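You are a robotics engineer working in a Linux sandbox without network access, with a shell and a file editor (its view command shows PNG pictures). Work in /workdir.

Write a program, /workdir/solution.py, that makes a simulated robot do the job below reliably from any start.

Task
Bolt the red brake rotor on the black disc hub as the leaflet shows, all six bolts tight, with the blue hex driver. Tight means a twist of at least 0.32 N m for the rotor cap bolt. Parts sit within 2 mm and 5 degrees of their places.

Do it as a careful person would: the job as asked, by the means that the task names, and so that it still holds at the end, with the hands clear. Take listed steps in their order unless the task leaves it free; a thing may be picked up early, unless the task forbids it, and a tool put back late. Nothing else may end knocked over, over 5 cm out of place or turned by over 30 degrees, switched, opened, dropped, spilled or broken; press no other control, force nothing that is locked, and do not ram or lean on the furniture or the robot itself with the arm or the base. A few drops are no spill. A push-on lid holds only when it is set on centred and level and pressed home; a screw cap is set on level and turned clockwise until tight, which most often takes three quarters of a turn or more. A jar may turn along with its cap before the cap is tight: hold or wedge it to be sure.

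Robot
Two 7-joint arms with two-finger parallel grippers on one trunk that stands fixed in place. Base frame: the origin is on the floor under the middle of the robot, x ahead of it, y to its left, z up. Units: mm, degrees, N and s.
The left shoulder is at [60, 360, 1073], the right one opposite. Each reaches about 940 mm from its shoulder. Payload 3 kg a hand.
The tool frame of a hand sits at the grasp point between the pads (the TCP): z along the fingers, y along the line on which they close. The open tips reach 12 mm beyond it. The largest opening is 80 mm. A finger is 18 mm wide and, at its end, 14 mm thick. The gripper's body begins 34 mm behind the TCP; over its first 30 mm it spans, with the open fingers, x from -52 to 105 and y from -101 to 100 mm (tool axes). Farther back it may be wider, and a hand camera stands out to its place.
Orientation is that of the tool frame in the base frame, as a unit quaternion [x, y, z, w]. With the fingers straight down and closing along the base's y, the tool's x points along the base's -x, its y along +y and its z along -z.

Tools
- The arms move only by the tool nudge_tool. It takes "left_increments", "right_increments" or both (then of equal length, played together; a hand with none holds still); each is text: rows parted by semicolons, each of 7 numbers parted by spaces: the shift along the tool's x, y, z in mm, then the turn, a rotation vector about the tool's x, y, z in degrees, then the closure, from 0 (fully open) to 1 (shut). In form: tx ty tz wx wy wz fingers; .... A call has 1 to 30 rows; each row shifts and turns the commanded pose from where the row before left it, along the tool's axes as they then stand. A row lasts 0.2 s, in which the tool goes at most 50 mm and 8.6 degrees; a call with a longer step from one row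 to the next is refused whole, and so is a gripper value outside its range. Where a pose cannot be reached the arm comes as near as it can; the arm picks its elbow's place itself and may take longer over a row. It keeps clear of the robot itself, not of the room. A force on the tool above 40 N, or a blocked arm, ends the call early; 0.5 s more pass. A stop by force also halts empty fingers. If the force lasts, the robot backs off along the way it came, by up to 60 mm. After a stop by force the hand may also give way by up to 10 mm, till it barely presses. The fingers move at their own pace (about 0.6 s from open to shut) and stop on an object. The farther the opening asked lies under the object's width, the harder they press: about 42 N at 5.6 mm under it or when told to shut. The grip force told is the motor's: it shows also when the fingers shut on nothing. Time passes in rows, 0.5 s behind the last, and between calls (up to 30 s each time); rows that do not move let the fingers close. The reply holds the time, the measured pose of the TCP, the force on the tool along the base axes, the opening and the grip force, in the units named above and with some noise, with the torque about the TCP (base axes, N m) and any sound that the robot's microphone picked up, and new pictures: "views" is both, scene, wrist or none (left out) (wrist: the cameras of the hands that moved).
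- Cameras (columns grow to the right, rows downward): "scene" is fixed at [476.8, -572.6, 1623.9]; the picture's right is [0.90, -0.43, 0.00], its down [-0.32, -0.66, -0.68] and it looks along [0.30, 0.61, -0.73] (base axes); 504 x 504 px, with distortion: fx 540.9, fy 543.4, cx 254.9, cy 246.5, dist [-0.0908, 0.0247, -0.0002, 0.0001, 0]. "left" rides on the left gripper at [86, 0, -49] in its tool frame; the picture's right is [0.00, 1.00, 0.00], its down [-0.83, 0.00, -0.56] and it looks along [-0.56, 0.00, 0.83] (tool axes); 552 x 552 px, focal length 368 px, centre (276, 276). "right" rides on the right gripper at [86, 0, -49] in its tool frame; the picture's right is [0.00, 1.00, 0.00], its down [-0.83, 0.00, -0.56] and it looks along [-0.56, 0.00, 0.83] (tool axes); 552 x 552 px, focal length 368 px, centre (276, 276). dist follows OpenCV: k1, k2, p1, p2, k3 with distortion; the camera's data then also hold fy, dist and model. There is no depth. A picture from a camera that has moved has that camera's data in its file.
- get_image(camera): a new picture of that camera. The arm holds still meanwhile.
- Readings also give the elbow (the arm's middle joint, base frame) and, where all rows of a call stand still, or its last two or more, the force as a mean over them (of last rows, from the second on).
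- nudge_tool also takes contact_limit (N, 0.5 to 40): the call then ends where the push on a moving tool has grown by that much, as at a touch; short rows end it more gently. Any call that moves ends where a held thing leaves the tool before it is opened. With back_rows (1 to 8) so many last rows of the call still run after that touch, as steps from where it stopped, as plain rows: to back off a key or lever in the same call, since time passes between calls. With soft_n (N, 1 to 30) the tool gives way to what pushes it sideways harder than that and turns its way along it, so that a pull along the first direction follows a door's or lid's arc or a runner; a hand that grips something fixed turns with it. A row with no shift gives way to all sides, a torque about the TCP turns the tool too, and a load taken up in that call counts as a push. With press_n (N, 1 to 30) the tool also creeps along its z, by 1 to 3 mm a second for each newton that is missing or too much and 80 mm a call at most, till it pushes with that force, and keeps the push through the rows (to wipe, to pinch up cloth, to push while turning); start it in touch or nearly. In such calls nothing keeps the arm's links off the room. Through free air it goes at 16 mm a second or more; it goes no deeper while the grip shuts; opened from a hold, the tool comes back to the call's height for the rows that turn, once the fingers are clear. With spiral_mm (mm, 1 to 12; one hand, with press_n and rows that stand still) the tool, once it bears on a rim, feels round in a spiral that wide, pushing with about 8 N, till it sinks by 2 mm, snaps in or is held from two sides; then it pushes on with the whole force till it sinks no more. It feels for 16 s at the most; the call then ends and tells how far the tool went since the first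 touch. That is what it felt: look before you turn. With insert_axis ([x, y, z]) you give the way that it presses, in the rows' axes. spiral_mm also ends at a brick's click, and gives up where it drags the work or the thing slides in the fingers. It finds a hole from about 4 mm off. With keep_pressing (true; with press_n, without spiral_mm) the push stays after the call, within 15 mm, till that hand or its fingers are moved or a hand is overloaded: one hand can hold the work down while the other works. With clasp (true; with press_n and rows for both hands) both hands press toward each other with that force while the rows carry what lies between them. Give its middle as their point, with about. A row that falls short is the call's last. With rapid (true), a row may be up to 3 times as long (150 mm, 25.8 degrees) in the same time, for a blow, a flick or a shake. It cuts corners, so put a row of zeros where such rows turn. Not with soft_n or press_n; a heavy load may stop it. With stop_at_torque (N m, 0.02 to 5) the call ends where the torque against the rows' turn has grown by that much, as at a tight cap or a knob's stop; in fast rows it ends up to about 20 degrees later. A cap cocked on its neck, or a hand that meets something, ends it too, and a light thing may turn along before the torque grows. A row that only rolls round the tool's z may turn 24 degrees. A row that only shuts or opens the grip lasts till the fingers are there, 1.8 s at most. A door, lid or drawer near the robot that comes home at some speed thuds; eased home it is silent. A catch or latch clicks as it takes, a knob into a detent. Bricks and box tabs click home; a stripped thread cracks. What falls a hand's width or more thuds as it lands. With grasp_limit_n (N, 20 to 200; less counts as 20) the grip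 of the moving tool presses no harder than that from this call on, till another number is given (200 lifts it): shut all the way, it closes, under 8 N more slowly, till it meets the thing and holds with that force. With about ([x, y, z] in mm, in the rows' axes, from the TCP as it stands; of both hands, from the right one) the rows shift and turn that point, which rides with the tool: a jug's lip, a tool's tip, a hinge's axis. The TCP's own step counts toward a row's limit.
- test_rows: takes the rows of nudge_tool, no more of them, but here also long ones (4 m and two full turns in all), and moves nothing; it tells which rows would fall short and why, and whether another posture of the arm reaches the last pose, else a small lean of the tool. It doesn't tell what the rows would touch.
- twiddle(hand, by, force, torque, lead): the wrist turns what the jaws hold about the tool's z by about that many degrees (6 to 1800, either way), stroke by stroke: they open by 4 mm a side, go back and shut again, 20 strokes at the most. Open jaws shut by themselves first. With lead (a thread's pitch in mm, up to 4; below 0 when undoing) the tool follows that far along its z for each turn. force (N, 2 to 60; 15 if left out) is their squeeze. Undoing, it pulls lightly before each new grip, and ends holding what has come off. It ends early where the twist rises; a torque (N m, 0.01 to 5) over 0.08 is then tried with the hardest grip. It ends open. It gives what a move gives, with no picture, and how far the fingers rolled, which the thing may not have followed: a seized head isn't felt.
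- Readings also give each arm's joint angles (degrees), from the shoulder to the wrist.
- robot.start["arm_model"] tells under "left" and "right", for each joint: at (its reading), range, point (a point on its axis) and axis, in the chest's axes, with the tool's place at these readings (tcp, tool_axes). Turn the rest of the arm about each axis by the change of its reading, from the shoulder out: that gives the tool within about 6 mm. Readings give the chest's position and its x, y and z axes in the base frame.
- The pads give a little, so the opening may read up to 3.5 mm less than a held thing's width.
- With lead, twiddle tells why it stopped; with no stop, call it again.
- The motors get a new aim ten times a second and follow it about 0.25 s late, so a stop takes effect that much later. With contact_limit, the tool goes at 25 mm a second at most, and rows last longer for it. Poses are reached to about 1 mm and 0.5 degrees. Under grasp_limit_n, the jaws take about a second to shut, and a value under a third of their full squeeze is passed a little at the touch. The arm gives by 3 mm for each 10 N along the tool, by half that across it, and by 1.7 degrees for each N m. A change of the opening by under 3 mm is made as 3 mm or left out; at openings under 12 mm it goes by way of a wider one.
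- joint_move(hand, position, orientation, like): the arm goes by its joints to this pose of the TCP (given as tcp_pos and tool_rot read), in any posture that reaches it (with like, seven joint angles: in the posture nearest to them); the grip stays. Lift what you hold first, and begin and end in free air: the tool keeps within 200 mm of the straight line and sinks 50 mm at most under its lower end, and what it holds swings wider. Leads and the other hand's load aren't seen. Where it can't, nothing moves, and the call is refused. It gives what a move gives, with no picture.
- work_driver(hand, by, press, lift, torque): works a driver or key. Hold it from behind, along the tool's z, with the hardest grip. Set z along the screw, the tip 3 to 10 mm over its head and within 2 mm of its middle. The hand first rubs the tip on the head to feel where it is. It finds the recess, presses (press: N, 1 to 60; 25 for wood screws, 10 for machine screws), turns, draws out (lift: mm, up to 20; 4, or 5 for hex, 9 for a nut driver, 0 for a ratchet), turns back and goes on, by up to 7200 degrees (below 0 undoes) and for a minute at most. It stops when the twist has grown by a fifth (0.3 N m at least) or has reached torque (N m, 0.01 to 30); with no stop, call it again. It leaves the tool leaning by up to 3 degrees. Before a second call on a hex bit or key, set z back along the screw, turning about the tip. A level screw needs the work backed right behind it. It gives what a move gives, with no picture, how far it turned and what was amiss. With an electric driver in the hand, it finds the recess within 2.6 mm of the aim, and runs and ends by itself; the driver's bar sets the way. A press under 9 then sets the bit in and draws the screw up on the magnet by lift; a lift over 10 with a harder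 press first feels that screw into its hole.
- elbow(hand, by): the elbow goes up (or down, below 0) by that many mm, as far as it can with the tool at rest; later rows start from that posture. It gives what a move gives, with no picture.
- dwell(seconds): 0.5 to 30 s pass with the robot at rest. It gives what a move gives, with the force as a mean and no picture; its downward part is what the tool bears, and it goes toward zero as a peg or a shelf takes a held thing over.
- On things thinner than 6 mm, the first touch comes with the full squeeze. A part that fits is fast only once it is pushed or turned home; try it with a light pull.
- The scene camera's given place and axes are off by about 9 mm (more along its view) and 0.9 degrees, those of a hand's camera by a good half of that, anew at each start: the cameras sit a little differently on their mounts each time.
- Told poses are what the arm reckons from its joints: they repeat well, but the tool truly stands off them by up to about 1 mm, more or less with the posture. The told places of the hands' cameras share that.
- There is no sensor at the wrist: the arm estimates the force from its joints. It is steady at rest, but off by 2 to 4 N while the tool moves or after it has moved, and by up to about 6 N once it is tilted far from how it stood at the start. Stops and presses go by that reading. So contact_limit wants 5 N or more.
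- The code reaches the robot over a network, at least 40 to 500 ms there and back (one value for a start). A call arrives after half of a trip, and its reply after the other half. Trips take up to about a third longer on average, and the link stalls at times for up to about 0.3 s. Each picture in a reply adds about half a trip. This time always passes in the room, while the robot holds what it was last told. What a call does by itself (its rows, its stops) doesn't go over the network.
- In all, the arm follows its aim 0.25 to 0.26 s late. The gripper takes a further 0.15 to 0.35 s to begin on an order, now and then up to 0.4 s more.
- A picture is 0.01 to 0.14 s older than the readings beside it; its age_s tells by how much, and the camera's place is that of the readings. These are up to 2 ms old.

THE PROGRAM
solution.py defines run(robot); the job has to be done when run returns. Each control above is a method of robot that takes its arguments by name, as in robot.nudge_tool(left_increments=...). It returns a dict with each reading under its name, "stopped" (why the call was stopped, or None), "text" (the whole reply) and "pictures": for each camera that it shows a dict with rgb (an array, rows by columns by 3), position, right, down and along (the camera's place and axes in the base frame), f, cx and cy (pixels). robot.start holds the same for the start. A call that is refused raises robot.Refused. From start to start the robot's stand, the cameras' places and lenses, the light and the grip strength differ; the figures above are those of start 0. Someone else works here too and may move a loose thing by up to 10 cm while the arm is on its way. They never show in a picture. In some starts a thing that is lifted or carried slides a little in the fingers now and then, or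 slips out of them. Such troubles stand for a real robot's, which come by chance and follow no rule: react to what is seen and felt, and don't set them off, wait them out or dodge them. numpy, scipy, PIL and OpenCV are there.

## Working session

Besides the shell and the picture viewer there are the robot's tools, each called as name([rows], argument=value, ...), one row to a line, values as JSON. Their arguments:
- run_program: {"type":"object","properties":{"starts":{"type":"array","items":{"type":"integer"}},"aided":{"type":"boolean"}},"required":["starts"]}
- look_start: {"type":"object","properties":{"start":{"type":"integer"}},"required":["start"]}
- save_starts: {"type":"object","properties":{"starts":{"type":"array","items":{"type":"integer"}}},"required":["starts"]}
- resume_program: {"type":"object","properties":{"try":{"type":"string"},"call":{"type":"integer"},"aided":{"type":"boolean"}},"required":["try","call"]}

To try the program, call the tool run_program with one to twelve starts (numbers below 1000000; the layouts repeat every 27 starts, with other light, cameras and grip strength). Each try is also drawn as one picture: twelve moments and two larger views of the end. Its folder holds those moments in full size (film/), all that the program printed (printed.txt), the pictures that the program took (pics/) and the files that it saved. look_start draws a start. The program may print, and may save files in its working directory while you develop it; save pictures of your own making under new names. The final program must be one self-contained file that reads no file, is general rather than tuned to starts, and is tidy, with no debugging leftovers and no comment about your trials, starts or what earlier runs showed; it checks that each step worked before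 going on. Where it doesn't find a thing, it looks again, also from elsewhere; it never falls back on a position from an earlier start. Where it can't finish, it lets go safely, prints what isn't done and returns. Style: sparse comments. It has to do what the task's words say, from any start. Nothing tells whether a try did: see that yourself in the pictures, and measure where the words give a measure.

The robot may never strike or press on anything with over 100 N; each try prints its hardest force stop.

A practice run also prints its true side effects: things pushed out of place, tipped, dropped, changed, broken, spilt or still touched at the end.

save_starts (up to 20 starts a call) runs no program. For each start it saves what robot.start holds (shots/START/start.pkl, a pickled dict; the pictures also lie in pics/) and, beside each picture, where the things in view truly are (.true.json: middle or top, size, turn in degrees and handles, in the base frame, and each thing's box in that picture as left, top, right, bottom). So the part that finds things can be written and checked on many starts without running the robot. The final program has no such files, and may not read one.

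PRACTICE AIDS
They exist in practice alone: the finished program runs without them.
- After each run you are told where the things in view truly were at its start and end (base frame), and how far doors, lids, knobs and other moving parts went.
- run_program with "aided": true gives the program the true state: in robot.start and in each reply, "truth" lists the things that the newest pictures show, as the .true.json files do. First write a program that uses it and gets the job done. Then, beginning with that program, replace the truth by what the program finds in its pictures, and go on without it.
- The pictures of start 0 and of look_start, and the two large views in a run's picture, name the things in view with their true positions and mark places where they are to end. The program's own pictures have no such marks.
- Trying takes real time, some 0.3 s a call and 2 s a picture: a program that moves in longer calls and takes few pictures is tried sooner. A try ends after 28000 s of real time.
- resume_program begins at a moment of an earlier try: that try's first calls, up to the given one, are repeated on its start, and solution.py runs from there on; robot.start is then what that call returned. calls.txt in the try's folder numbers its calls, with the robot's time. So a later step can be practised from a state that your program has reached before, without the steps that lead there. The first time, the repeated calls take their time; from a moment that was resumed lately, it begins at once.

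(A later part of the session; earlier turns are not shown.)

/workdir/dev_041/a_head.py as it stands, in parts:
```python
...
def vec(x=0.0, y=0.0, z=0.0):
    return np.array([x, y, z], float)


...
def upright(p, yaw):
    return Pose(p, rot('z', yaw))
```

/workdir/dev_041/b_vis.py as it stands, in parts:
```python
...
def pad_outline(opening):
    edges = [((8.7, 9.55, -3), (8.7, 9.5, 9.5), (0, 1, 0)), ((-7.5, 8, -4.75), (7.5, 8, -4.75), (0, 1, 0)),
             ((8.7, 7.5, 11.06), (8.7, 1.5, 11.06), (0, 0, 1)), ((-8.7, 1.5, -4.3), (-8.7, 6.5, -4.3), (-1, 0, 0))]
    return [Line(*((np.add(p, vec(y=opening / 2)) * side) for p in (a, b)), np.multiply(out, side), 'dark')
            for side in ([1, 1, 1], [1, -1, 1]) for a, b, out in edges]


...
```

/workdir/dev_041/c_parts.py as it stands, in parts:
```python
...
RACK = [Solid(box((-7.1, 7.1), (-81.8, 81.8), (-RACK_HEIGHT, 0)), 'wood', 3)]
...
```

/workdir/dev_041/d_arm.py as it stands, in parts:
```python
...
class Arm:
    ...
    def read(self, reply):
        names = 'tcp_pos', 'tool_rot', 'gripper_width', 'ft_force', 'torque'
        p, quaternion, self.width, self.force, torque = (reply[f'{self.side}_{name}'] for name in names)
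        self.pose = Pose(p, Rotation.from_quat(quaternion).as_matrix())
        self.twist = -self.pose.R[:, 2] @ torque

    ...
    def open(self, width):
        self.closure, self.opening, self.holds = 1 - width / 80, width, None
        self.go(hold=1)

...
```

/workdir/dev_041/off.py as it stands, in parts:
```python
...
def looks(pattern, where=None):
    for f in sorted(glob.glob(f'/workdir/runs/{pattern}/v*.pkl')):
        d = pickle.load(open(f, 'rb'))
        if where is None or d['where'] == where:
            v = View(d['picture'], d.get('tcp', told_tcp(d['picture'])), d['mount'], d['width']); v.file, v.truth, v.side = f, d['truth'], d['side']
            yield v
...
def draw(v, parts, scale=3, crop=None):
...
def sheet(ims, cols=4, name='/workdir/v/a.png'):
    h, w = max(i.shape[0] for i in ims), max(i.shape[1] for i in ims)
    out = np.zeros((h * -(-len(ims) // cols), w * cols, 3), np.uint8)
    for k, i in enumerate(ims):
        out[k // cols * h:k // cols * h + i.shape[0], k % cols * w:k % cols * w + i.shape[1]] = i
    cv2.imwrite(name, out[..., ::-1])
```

run_program(starts=[150,151,152,153,154,155,156,157,158,159], aided=true)

```text
start 150: the program ran to its end; ended at 153 s after 87 calls; force stops 0; side effects: none; picture: runs/042_start150/film.png
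truly, at the start (base frame, mm): red brake rotor middle [810.0, 140.0, 838.0], turned -70.0 degrees; rotor cap bolt middle [740.0, -130.0, 825.0], turned -90.0 degrees; rotor cap bolt middle [740.0, -158.0, 825.0], turned -90.0 degrees; rotor cap bolt middle [740.0, -186.0, 825.0], turned -90.0 degrees; rotor cap bolt middle [740.0, -214.0, 825.0], turned -90.0 degrees; rotor cap bolt middle [740.0, -242.0, 825.0], turned -90.0 degrees; rotor cap bolt middle [740.0, -270.0, 825.0], turned -90.0 degrees; blue hex driver middle [850.0, -220.0, 871.0], turned -90.0 degrees; black disc hub middle [835.0, -30.0, 877.0], turned -90.0 degrees; rotor job board middle [790.0, -30.0, 824.0], turned -90.0 degrees; green star driver middle [780.0, 429.0, 806.0], turned -90.0 degrees
truly, at the end (base frame, mm): red brake rotor middle [810.0, 140.0, 838.0], turned -70.0 degrees; rotor cap bolt middle [740.0, -186.0, 825.0], turned -90.0 degrees; rotor cap bolt middle [740.0, -214.0, 825.0], turned -90.0 degrees; rotor cap bolt middle [740.0, -242.0, 825.0], turned -90.0 degrees; rotor cap bolt middle [740.0, -270.0, 825.0], turned -90.0 degrees; black disc hub middle [835.0, -30.0, 877.0], turned -90.0 degrees; blue hex driver middle [850.0, -220.0, 871.0], turned -90.0 degrees; rotor job board middle [790.0, -30.0, 824.0], turned -90.0 degrees; rotor leaflet middle [1010.0, -280.0, 933.0], turned -90.0 degrees; slotted brake rotor middle [1175.0, 25.0, 801.0], turned -80.0 degrees
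at call 76 135.1

start 151: the program ran to its end; ended at 129 s after 77 calls; force stops 0; side effects: none; picture: runs/042_start151/film.png
truly, at the start (base frame, mm): red brake rotor middle [760.0, 190.0, 838.0], turned -70.0 degrees; rotor cap bolt middle [690.0, -80.0, 825.0], turned -90.0 degrees; rotor cap bolt middle [690.0, -108.0, 825.0], turned -90.0 degrees; rotor cap bolt middle [690.0, -136.0, 825.0], turned -90.0 degrees; rotor cap bolt middle [690.0, -164.0, 825.0], turned -90.0 degrees; rotor cap bolt middle [690.0, -192.0, 825.0], turned -90.0 degrees; rotor cap bolt middle [690.0, -220.0, 825.0], turned -90.0 degrees; blue hex driver middle [800.0, -170.0, 871.0], turned -90.0 degrees
truly, at the end (base frame, mm): red brake rotor middle [714.0, 129.0, 879.0], turned -75.0 degrees; rotor cap bolt middle [690.0, -80.0, 825.0], turned -90.0 degrees; rotor cap bolt middle [690.0, -108.0, 825.0], turned -90.0 degrees; rotor cap bolt middle [690.0, -136.0, 825.0], turned -90.0 degrees; rotor cap bolt middle [690.0, -164.0, 825.0], turned -90.0 degrees; rotor cap bolt middle [690.0, -192.0, 825.0], turned -90.0 degrees; rotor cap bolt middle [690.0, -220.0, 825.0], turned -90.0 degrees
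at call 66 115.4

start 152: the program ran to its end; ended at 105 s after 60 calls; force stops 0; side effects: none; picture: runs/042_start152/film.png
truly, at the start (base frame, mm): red brake rotor middle [660.0, 190.0, 838.0], turned -70.0 degrees; rotor cap bolt middle [590.0, -80.0, 825.0], turned -90.0 degrees; rotor cap bolt middle [590.0, -108.0, 825.0], turned -90.0 degrees; rotor cap bolt middle [590.0, -136.0, 825.0], turned -90.0 degrees; rotor cap bolt middle [590.0, -164.0, 825.0], turned -90.0 degrees; rotor cap bolt middle [590.0, -192.0, 825.0], turned -90.0 degrees; rotor cap bolt middle [590.0, -220.0, 825.0], turned -90.0 degrees; black disc hub middle [685.0, 20.0, 877.0], turned -90.0 degrees; blue hex driver middle [700.0, -170.0, 871.0], turned -90.0 degrees; rotor job board middle [640.0, 20.0, 824.0], turned -90.0 degrees; green star driver middle [630.0, 479.0, 806.0], turned -90.0 degrees
truly, at the end (base frame, mm): red brake rotor middle [660.0, 191.0, 838.0], turned -70.0 degrees; rotor cap bolt middle [590.0, -80.0, 825.0], turned -90.0 degrees; rotor cap bolt middle [590.0, -108.0, 825.0], turned -90.0 degrees; rotor cap bolt middle [590.0, -136.0, 825.0], turned -90.0 degrees; rotor cap bolt middle [590.0, -164.0, 825.0], turned -90.0 degrees; rotor cap bolt middle [590.0, -192.0, 825.0], turned -90.0 degrees; rotor cap bolt middle [590.0, -220.0, 825.0], turned -90.0 degrees; green star driver middle [630.0, 479.0, 806.0], turned -90.0 degrees; blue hex driver middle [700.0, -170.0, 871.0], turned -90.0 degrees
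at call 49 87.7

start 153: the program ran to its end; ended at 152 s after 76 calls; force stops 0; side effects: none; picture: runs/042_start153/film.png
truly, at the start (base frame, mm): red brake rotor middle [710.0, 190.0, 838.0], turned -70.0 degrees; rotor cap bolt middle [640.0, -80.0, 825.0], turned -90.0 degrees; rotor cap bolt middle [640.0, -108.0, 825.0], turned -90.0 degrees; rotor cap bolt middle [640.0, -136.0, 825.0], turned -90.0 degrees; rotor cap bolt middle [640.0, -164.0, 825.0], turned -90.0 degrees; rotor cap bolt middle [640.0, -192.0, 825.0], turned -90.0 degrees; rotor cap bolt middle [640.0, -220.0, 825.0], turned -90.0 degrees; blue hex driver middle [750.0, -170.0, 871.0], turned -90.0 degrees; rotor leaflet middle [910.0, -230.0, 933.0], turned -90.0 degrees; black disc hub middle [735.0, 20.0, 877.0], turned -90.0 degrees; rotor job board middle [690.0, 20.0, 824.0], turned -90.0 degrees
truly, at the end (base frame, mm): red brake rotor middle [708.0, 157.0, 840.0], turned -74.0 degrees; rotor cap bolt middle [640.0, -80.0, 825.0], turned -90.0 degrees; rotor cap bolt middle [640.0, -108.0, 825.0], turned -90.0 degrees; rotor cap bolt middle [640.0, -136.0, 825.0], turned -90.0 degrees; rotor cap bolt middle [640.0, -164.0, 825.0], turned -90.0 degrees; rotor cap bolt middle [640.0, -192.0, 825.0], turned -90.0 degrees; rotor cap bolt middle [640.0, -220.0, 825.0], turned -90.0 degrees; green star driver middle [680.0, 479.0, 806.0], turned -90.0 degrees
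at call 65 133.9

start 154: the program ran to its end; ended at 102 s after 60 calls; force stops 0; side effects: none; picture: runs/042_start154/film.png
truly, at the start (base frame, mm): red brake rotor middle [710.0, 140.0, 838.0], turned -70.0 degrees; rotor cap bolt middle [640.0, -130.0, 825.0], turned -90.0 degrees; rotor cap bolt middle [640.0, -158.0, 825.0], turned -90.0 degrees; rotor cap bolt middle [640.0, -186.0, 825.0], turned -90.0 degrees; rotor cap bolt middle [640.0, -214.0, 825.0], turned -90.0 degrees; rotor cap bolt middle [640.0, -242.0, 825.0], turned -90.0 degrees; rotor cap bolt middle [640.0, -270.0, 825.0], turned -90.0 degrees; blue hex driver middle [750.0, -220.0, 871.0], turned -90.0 degrees; rotor leaflet middle [910.0, -280.0, 933.0], turned -90.0 degrees; green star driver middle [680.0, 429.0, 806.0], turned -90.0 degrees; black disc hub middle [735.0, -30.0, 877.0], turned -90.0 degrees; rotor job board middle [690.0, -30.0, 824.0], turned -90.0 degrees
truly, at the end (base frame, mm): red brake rotor middle [730.0, 32.0, 877.0], turned -99.0 degrees; rotor cap bolt middle [640.0, -130.0, 825.0], turned -90.0 degrees; rotor cap bolt middle [640.0, -158.0, 825.0], turned -90.0 degrees; rotor cap bolt middle [640.0, -186.0, 825.0], turned -90.0 degrees; rotor cap bolt middle [640.0, -214.0, 825.0], turned -90.0 degrees; rotor cap bolt middle [640.0, -242.0, 825.0], turned -90.0 degrees; rotor cap bolt middle [640.0, -270.0, 825.0], turned -90.0 degrees
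at call 49 86.4

start 155: the program ran to its end; ended at 151 s after 76 calls; force stops 0; side effects: none; picture: runs/042_start155/film.png
truly, at the start (base frame, mm): red brake rotor middle [810.0, 140.0, 838.0], turned -70.0 degrees; rotor cap bolt middle [740.0, -130.0, 825.0], turned -90.0 degrees; rotor cap bolt middle [740.0, -158.0, 825.0], turned -90.0 degrees; rotor cap bolt middle [740.0, -186.0, 825.0], turned -90.0 degrees; rotor cap bolt middle [740.0, -214.0, 825.0], turned -90.0 degrees; rotor cap bolt middle [740.0, -242.0, 825.0], turned -90.0 degrees; rotor cap bolt middle [740.0, -270.0, 825.0], turned -90.0 degrees; green star driver middle [780.0, 429.0, 806.0], turned -90.0 degrees; rotor job board middle [790.0, -30.0, 824.0], turned -90.0 degrees
truly, at the end (base frame, mm): red brake rotor middle [810.0, 140.0, 838.0], turned -70.0 degrees; rotor cap bolt middle [740.0, -130.0, 825.0], turned -90.0 degrees; rotor cap bolt middle [740.0, -158.0, 825.0], turned -90.0 degrees; rotor cap bolt middle [740.0, -186.0, 825.0], turned -90.0 degrees; rotor cap bolt middle [740.0, -214.0, 825.0], turned -90.0 degrees; rotor cap bolt middle [740.0, -242.0, 825.0], turned -90.0 degrees; rotor cap bolt middle [740.0, -270.0, 825.0], turned -90.0 degrees
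at call 65 133.0

start 156: the program ran to its end; ended at 138 s after 77 calls; force stops 0; side effects: none; picture: runs/042_start156/film.png
truly, at the start (base frame, mm): red brake rotor middle [760.0, 190.0, 838.0], turned -70.0 degrees; rotor cap bolt middle [690.0, -80.0, 825.0], turned -90.0 degrees; rotor cap bolt middle [690.0, -108.0, 825.0], turned -90.0 degrees; rotor cap bolt middle [690.0, -136.0, 825.0], turned -90.0 degrees; rotor cap bolt middle [690.0, -164.0, 825.0], turned -90.0 degrees; rotor cap bolt middle [690.0, -192.0, 825.0], turned -90.0 degrees; rotor cap bolt middle [690.0, -220.0, 825.0], turned -90.0 degrees; blue hex driver middle [800.0, -170.0, 871.0], turned -90.0 degrees; green star driver middle [730.0, 479.0, 806.0], turned -90.0 degrees; black disc hub middle [785.0, 20.0, 877.0], turned -90.0 degrees; rotor job board middle [740.0, 20.0, 824.0], turned -90.0 degrees
truly, at the end (base frame, mm): red brake rotor middle [707.0, 121.0, 886.0], turned -72.0 degrees; rotor cap bolt middle [690.0, -80.0, 825.0], turned -90.0 degrees; rotor cap bolt middle [690.0, -108.0, 825.0], turned -90.0 degrees; rotor cap bolt middle [690.0, -136.0, 825.0], turned -90.0 degrees; rotor cap bolt middle [690.0, -164.0, 825.0], turned -90.0 degrees; rotor cap bolt middle [690.0, -192.0, 825.0], turned -90.0 degrees; rotor cap bolt middle [690.0, -220.0, 825.0], turned -90.0 degrees
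at call 66 123.6

start 157: the program ran to its end; ended at 113 s after 60 calls; force stops 0; side effects: none; picture: runs/042_start157/film.png
truly, at the start (base frame, mm): red brake rotor middle [710.0, 140.0, 838.0], turned -70.0 degrees; rotor cap bolt middle [640.0, -130.0, 825.0], turned -90.0 degrees; rotor cap bolt middle [640.0, -158.0, 825.0], turned -90.0 degrees; rotor cap bolt middle [640.0, -186.0, 825.0], turned -90.0 degrees; rotor cap bolt middle [640.0, -214.0, 825.0], turned -90.0 degrees; rotor cap bolt middle [640.0, -242.0, 825.0], turned -90.0 degrees; rotor cap bolt middle [640.0, -270.0, 825.0], turned -90.0 degrees; blue hex driver middle [750.0, -220.0, 871.0], turned -90.0 degrees; rotor job board middle [690.0, -30.0, 824.0], turned -90.0 degrees; black disc hub middle [735.0, -30.0, 877.0], turned -90.0 degrees; green star driver middle [680.0, 429.0, 806.0], turned -90.0 degrees
truly, at the end (base frame, mm): red brake rotor middle [710.0, 140.0, 838.0], turned -69.0 degrees; rotor cap bolt middle [640.0, -130.0, 825.0], turned -90.0 degrees; rotor cap bolt middle [640.0, -158.0, 825.0], turned -90.0 degrees; rotor cap bolt middle [640.0, -186.0, 825.0], turned -90.0 degrees; rotor cap bolt middle [640.0, -214.0, 825.0], turned -90.0 degrees; rotor cap bolt middle [640.0, -242.0, 825.0], turned -90.0 degrees; rotor cap bolt middle [640.0, -270.0, 825.0], turned -90.0 degrees; green star driver middle [680.0, 429.0, 806.0], turned -90.0 degrees
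at call 49 95.1

start 158: the program ran to its end; ended at 145 s after 75 calls; force stops 0; side effects: none; picture: runs/042_start158/film.png
truly, at the start (base frame, mm): red brake rotor middle [810.0, 140.0, 838.0], turned -70.0 degrees; rotor cap bolt middle [740.0, -130.0, 825.0], turned -90.0 degrees; rotor cap bolt middle [740.0, -158.0, 825.0], turned -90.0 degrees; rotor cap bolt middle [740.0, -186.0, 825.0], turned -90.0 degrees; rotor cap bolt middle [740.0, -214.0, 825.0], turned -90.0 degrees; rotor cap bolt middle [740.0, -242.0, 825.0], turned -90.0 degrees; rotor cap bolt middle [740.0, -270.0, 825.0], turned -90.0 degrees; blue hex driver middle [850.0, -220.0, 871.0], turned -90.0 degrees
truly, at the end (base frame, mm): red brake rotor middle [745.0, 54.0, 876.0], turned -62.0 degrees; rotor cap bolt middle [740.0, -130.0, 825.0], turned -90.0 degrees; rotor cap bolt middle [740.0, -158.0, 825.0], turned -90.0 degrees; rotor cap bolt middle [740.0, -186.0, 825.0], turned -90.0 degrees; rotor cap bolt middle [740.0, -214.0, 825.0], turned -90.0 degrees; rotor cap bolt middle [740.0, -242.0, 825.0], turned -90.0 degrees; rotor cap bolt middle [740.0, -270.0, 825.0], turned -90.0 degrees
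at call 64 128.1

start 159: the program ran to its end; ended at 128 s after 77 calls; force stops 0; side effects: none; picture: runs/042_start159/film.png
truly, at the start (base frame, mm): red brake rotor middle [760.0, 190.0, 838.0], turned -70.0 degrees; rotor cap bolt middle [690.0, -80.0, 825.0], turned -90.0 degrees; rotor cap bolt middle [690.0, -108.0, 825.0], turned -90.0 degrees; rotor cap bolt middle [690.0, -136.0, 825.0], turned -90.0 degrees; rotor cap bolt middle [690.0, -164.0, 825.0], turned -90.0 degrees; rotor cap bolt middle [690.0, -192.0, 825.0], turned -90.0 degrees; rotor cap bolt middle [690.0, -220.0, 825.0], turned -90.0 degrees; blue hex driver middle [800.0, -170.0, 871.0], turned -90.0 degrees; rotor job board middle [740.0, 20.0, 824.0], turned -90.0 degrees; black disc hub middle [785.0, 20.0, 877.0], turned -90.0 degrees; green star driver middle [730.0, 479.0, 806.0], turned -90.0 degrees; rotor leaflet middle [960.0, -230.0, 933.0], turned -90.0 degrees
truly, at the end (base frame, mm): red brake rotor middle [729.0, 149.0, 838.0], turned -76.0 degrees; rotor cap bolt middle [690.0, -80.0, 825.0], turned -90.0 degrees; rotor cap bolt middle [690.0, -108.0, 825.0], turned -90.0 degrees; rotor cap bolt middle [690.0, -136.0, 825.0], turned -90.0 degrees; rotor cap bolt middle [690.0, -164.0, 825.0], turned -90.0 degrees; rotor cap bolt middle [690.0, -192.0, 825.0], turned -90.0 degrees; rotor cap bolt middle [690.0, -220.0, 825.0], turned -90.0 degrees
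at call 66 113.7
```

```bash
cd /workdir; for d in runs/042_*; do echo $d $(grep DROPPED $d/trace.txt | cut -c13-) $(grep "TRUE red" $d/trace.txt | tail -1 | cut -c20-); done; cat > dev/t46.py <<'E'
exec(open('/workdir/dev/off.py').read())
ims=[]
for d in sorted(glob.glob('/workdir/runs/042_*')):
    vs = list(looks(d[14:], 'look_at'))[-4:]
    ims.append(cv2.resize(vs[0].rgb.astype(np.uint8), (400, 400)))
sheet(ims, 5)
E
python3 dev/t46.py
```

```text
runs/042_start150 TRUE red brake rotor [810.00 140.00 838.00] -70.00 0 [837.00 839.00]
runs/042_start151 DROPPED rotor 7 11 <603.30 83.80 980.00 y80.18 t0.32> TRUE red brake rotor [714.00 129.00 879.00] -75.00 27 [827.00 932.00]
runs/042_start152 DROPPED rotor 1 5 <588.30 181.40 979.50 y97.22 t0.34> TRUE red brake rotor [660.00 191.00 838.00] -70.00 0 [837.00 839.00]
runs/042_start153 DROPPED rotor 5 9 <633.10 97.90 979.30 y84.32 t0.26> TRUE red brake rotor [708.00 157.00 840.00] -74.00 8 [826.00 855.00]
runs/042_start154 DROPPED rotor 8 12 <665.30 -14.90 965.60 y76.68 t0.26> TRUE red brake rotor [730.00 32.00 877.00] -99.00 57 [795.00 959.00]
runs/042_start155 DROPPED rotor 4 8 <695.10 83.10 979.10 y88.38 t0.32> TRUE red brake rotor [810.00 140.00 838.00] -70.00 0 [837.00 839.00]
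runs/042_start156 DROPPED rotor 6 10 <617.70 102.50 979.10 y82.87 t0.26> TRUE red brake rotor [707.00 121.00 886.00] -72.00 38 [817.00 956.00]
runs/042_start157 DROPPED rotor 0 4 <640.10 132.70 956.80 y97.13 t0.16> TRUE red brake rotor [710.00 140.00 838.00] -69.00 0 [837.00 839.00]
runs/042_start158 DROPPED rotor 8 12 <637.30 15.00 978.20 y80.51 t0.11> TRUE red brake rotor [745.00 54.00 876.00] -62.00 57 [781.00 972.00]
runs/042_start159 DROPPED rotor 6 10 <617.80 101.10 980.20 y82.71 t0.32> TRUE red brake rotor [729.00 149.00 838.00] -76.00 6 [827.00 849.00]
```

View /workdir/v/a.png

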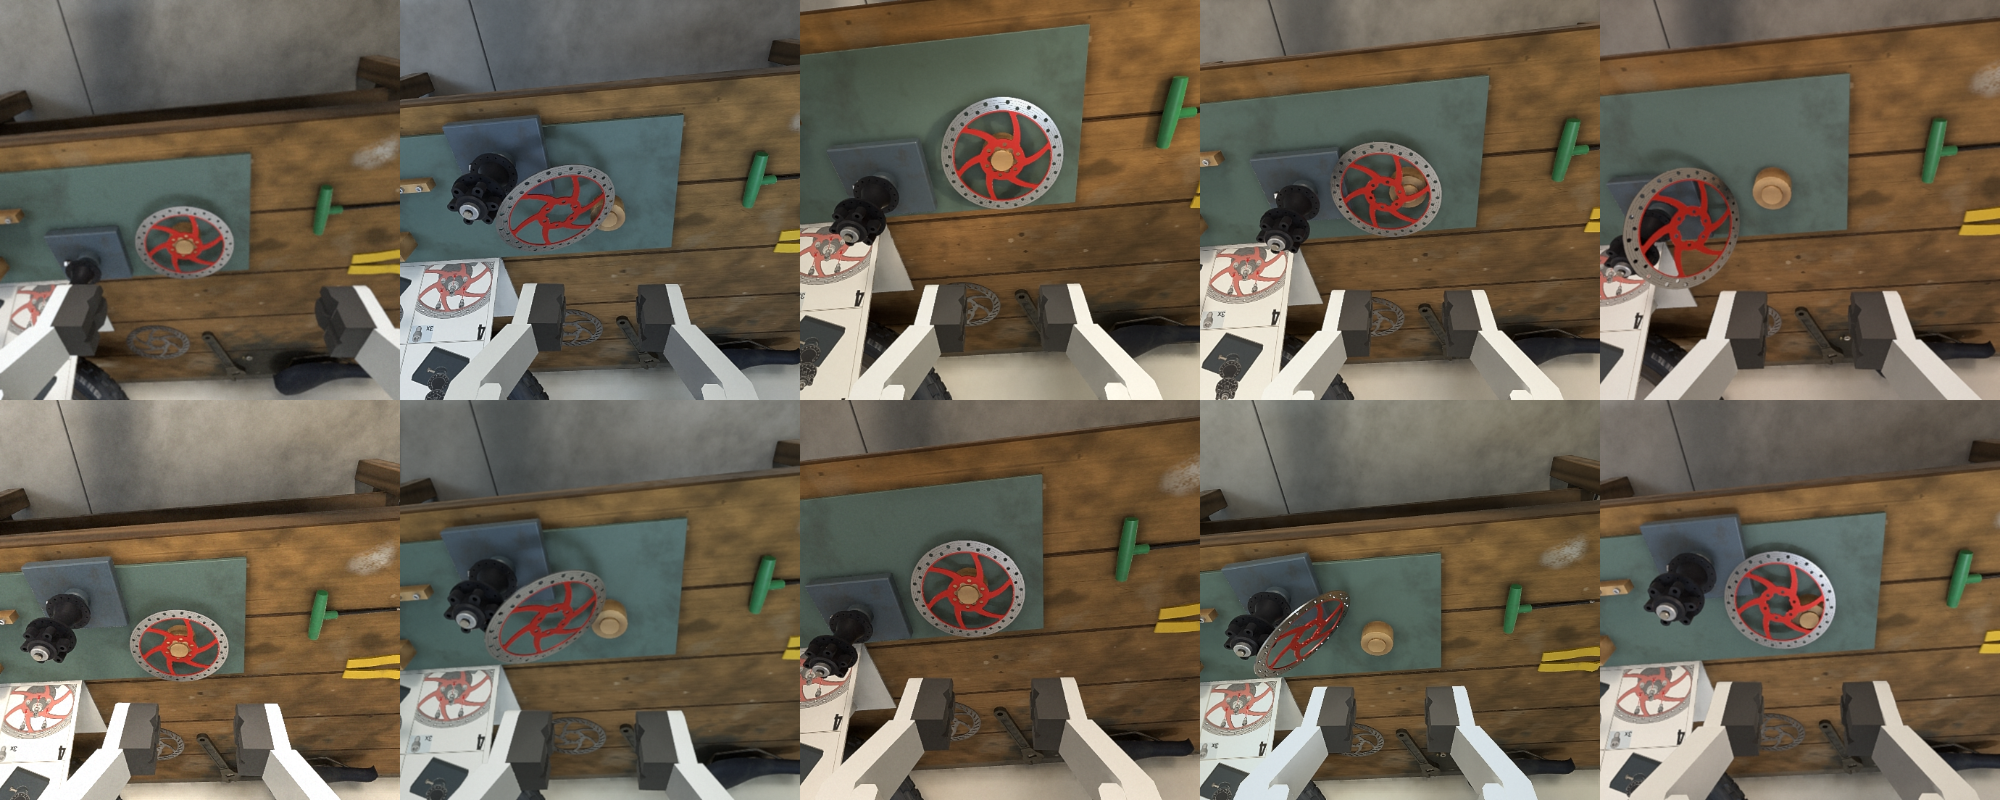

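```bash
cd /workdir; grep -v "TRUE\|look \| go " runs/042_start150/trace.txt | cut -c1-170 | head -50
```

```text
  12   23.9 cal [-3.65  0.36 -0.31  0.07 -0.35 -0.16] [0.98 1.00 0.99]
  12   23.9 rotor <809.89 140.22 838.25 y-9.96 t0.00>
  21   43.5 cal [-3.41 -5.33 -6.93 -0.47 -1.91  0.56] [0.80 0.72 0.89]
  21   43.5 rack <738.69 -202.36 823.95 y-1.17 t0.00>
  27   55.0 handle 0.30
  33   65.9 handle 0.36
  39   75.3 handle 0.17
  45   84.8 handle 0.50
  45   84.8 driver <846.92 -219.90 920.60 y88.85 t0.00>
  51   94.3 hub <828.37 -34.69 932.26 y28.85 t0.00> 0.07 0.11
  57  104.2 hub <828.67 -34.73 932.35 y28.87 t0.00> 0.09 0.14
  63  113.8 hub <836.91 -27.31 925.63 y-27.16 t0.00> 0.22 0.17
  69  123.0 hub <832.38 -29.30 930.28 y-22.00 t0.00> 0.11 0.22
  75  132.7 hub <833.56 -33.51 929.70 y17.82 t0.00> 0.07 0.16
  76  135.1 ##### TROUBLE the hub was not found
  76  135.1 ===== trouble
  77  135.1         NOW red brake rotor [810.00 140.00 838.00] -70.00 0 [837.00 839.00]
  77  135.1         NOW black disc hub [835.00 -30.00 877.00] -90.00 0 [809.00 945.00]
  77  135.1         NOW blue hex driver [850.00 -220.00 871.00] -90.00 0 [809.00 933.00]
  78  135.1         NOW red brake rotor [810.00 140.00 838.00] -70.00 0 [837.00 839.00]
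  78  135.1         NOW black disc hub [835.00 -30.00 877.00] -90.00 0 [809.00 945.00]
  78  135.1         NOW blue hex driver [850.00 -220.00 871.00] -90.00 0 [809.00 933.00]
```

```bash
cd /workdir; cat > dev/t47.py <<'E'
exec(open('/workdir/dev/off.py').read())
vs = list(looks('042_start150'))
ims = []
for k in (4, 5, 6, 7, 9, 10):
    v = vs[k]; print(v.mount, v.width)
    ims.append(draw(v, [(pad_outline(v.opening), v.tool)] + [(RACK, upright(vec(738.69, -202.36, 823.95), -1.17))] * (k < 8), 1))
    im = ims[-1]
    v.cache['free'] = v.cache['all']
    ims[-1] = draw(v, [(pad_outline(v.opening), v.tool)] + [(RACK, upright(vec(738.69, -202.36, 823.95), -1.17))] * (k < 8), 1)
sheet(ims, 3)
E
python3 dev/t47.py
```

```text
Traceback (most recent call last):
  File "/workdir/dev/t47.py", line 5, in <module>
    v = vs[k]; print(v.mount, v.width)
                              ^^^^^^^
AttributeError: 'View' object has no attribute 'width'
```

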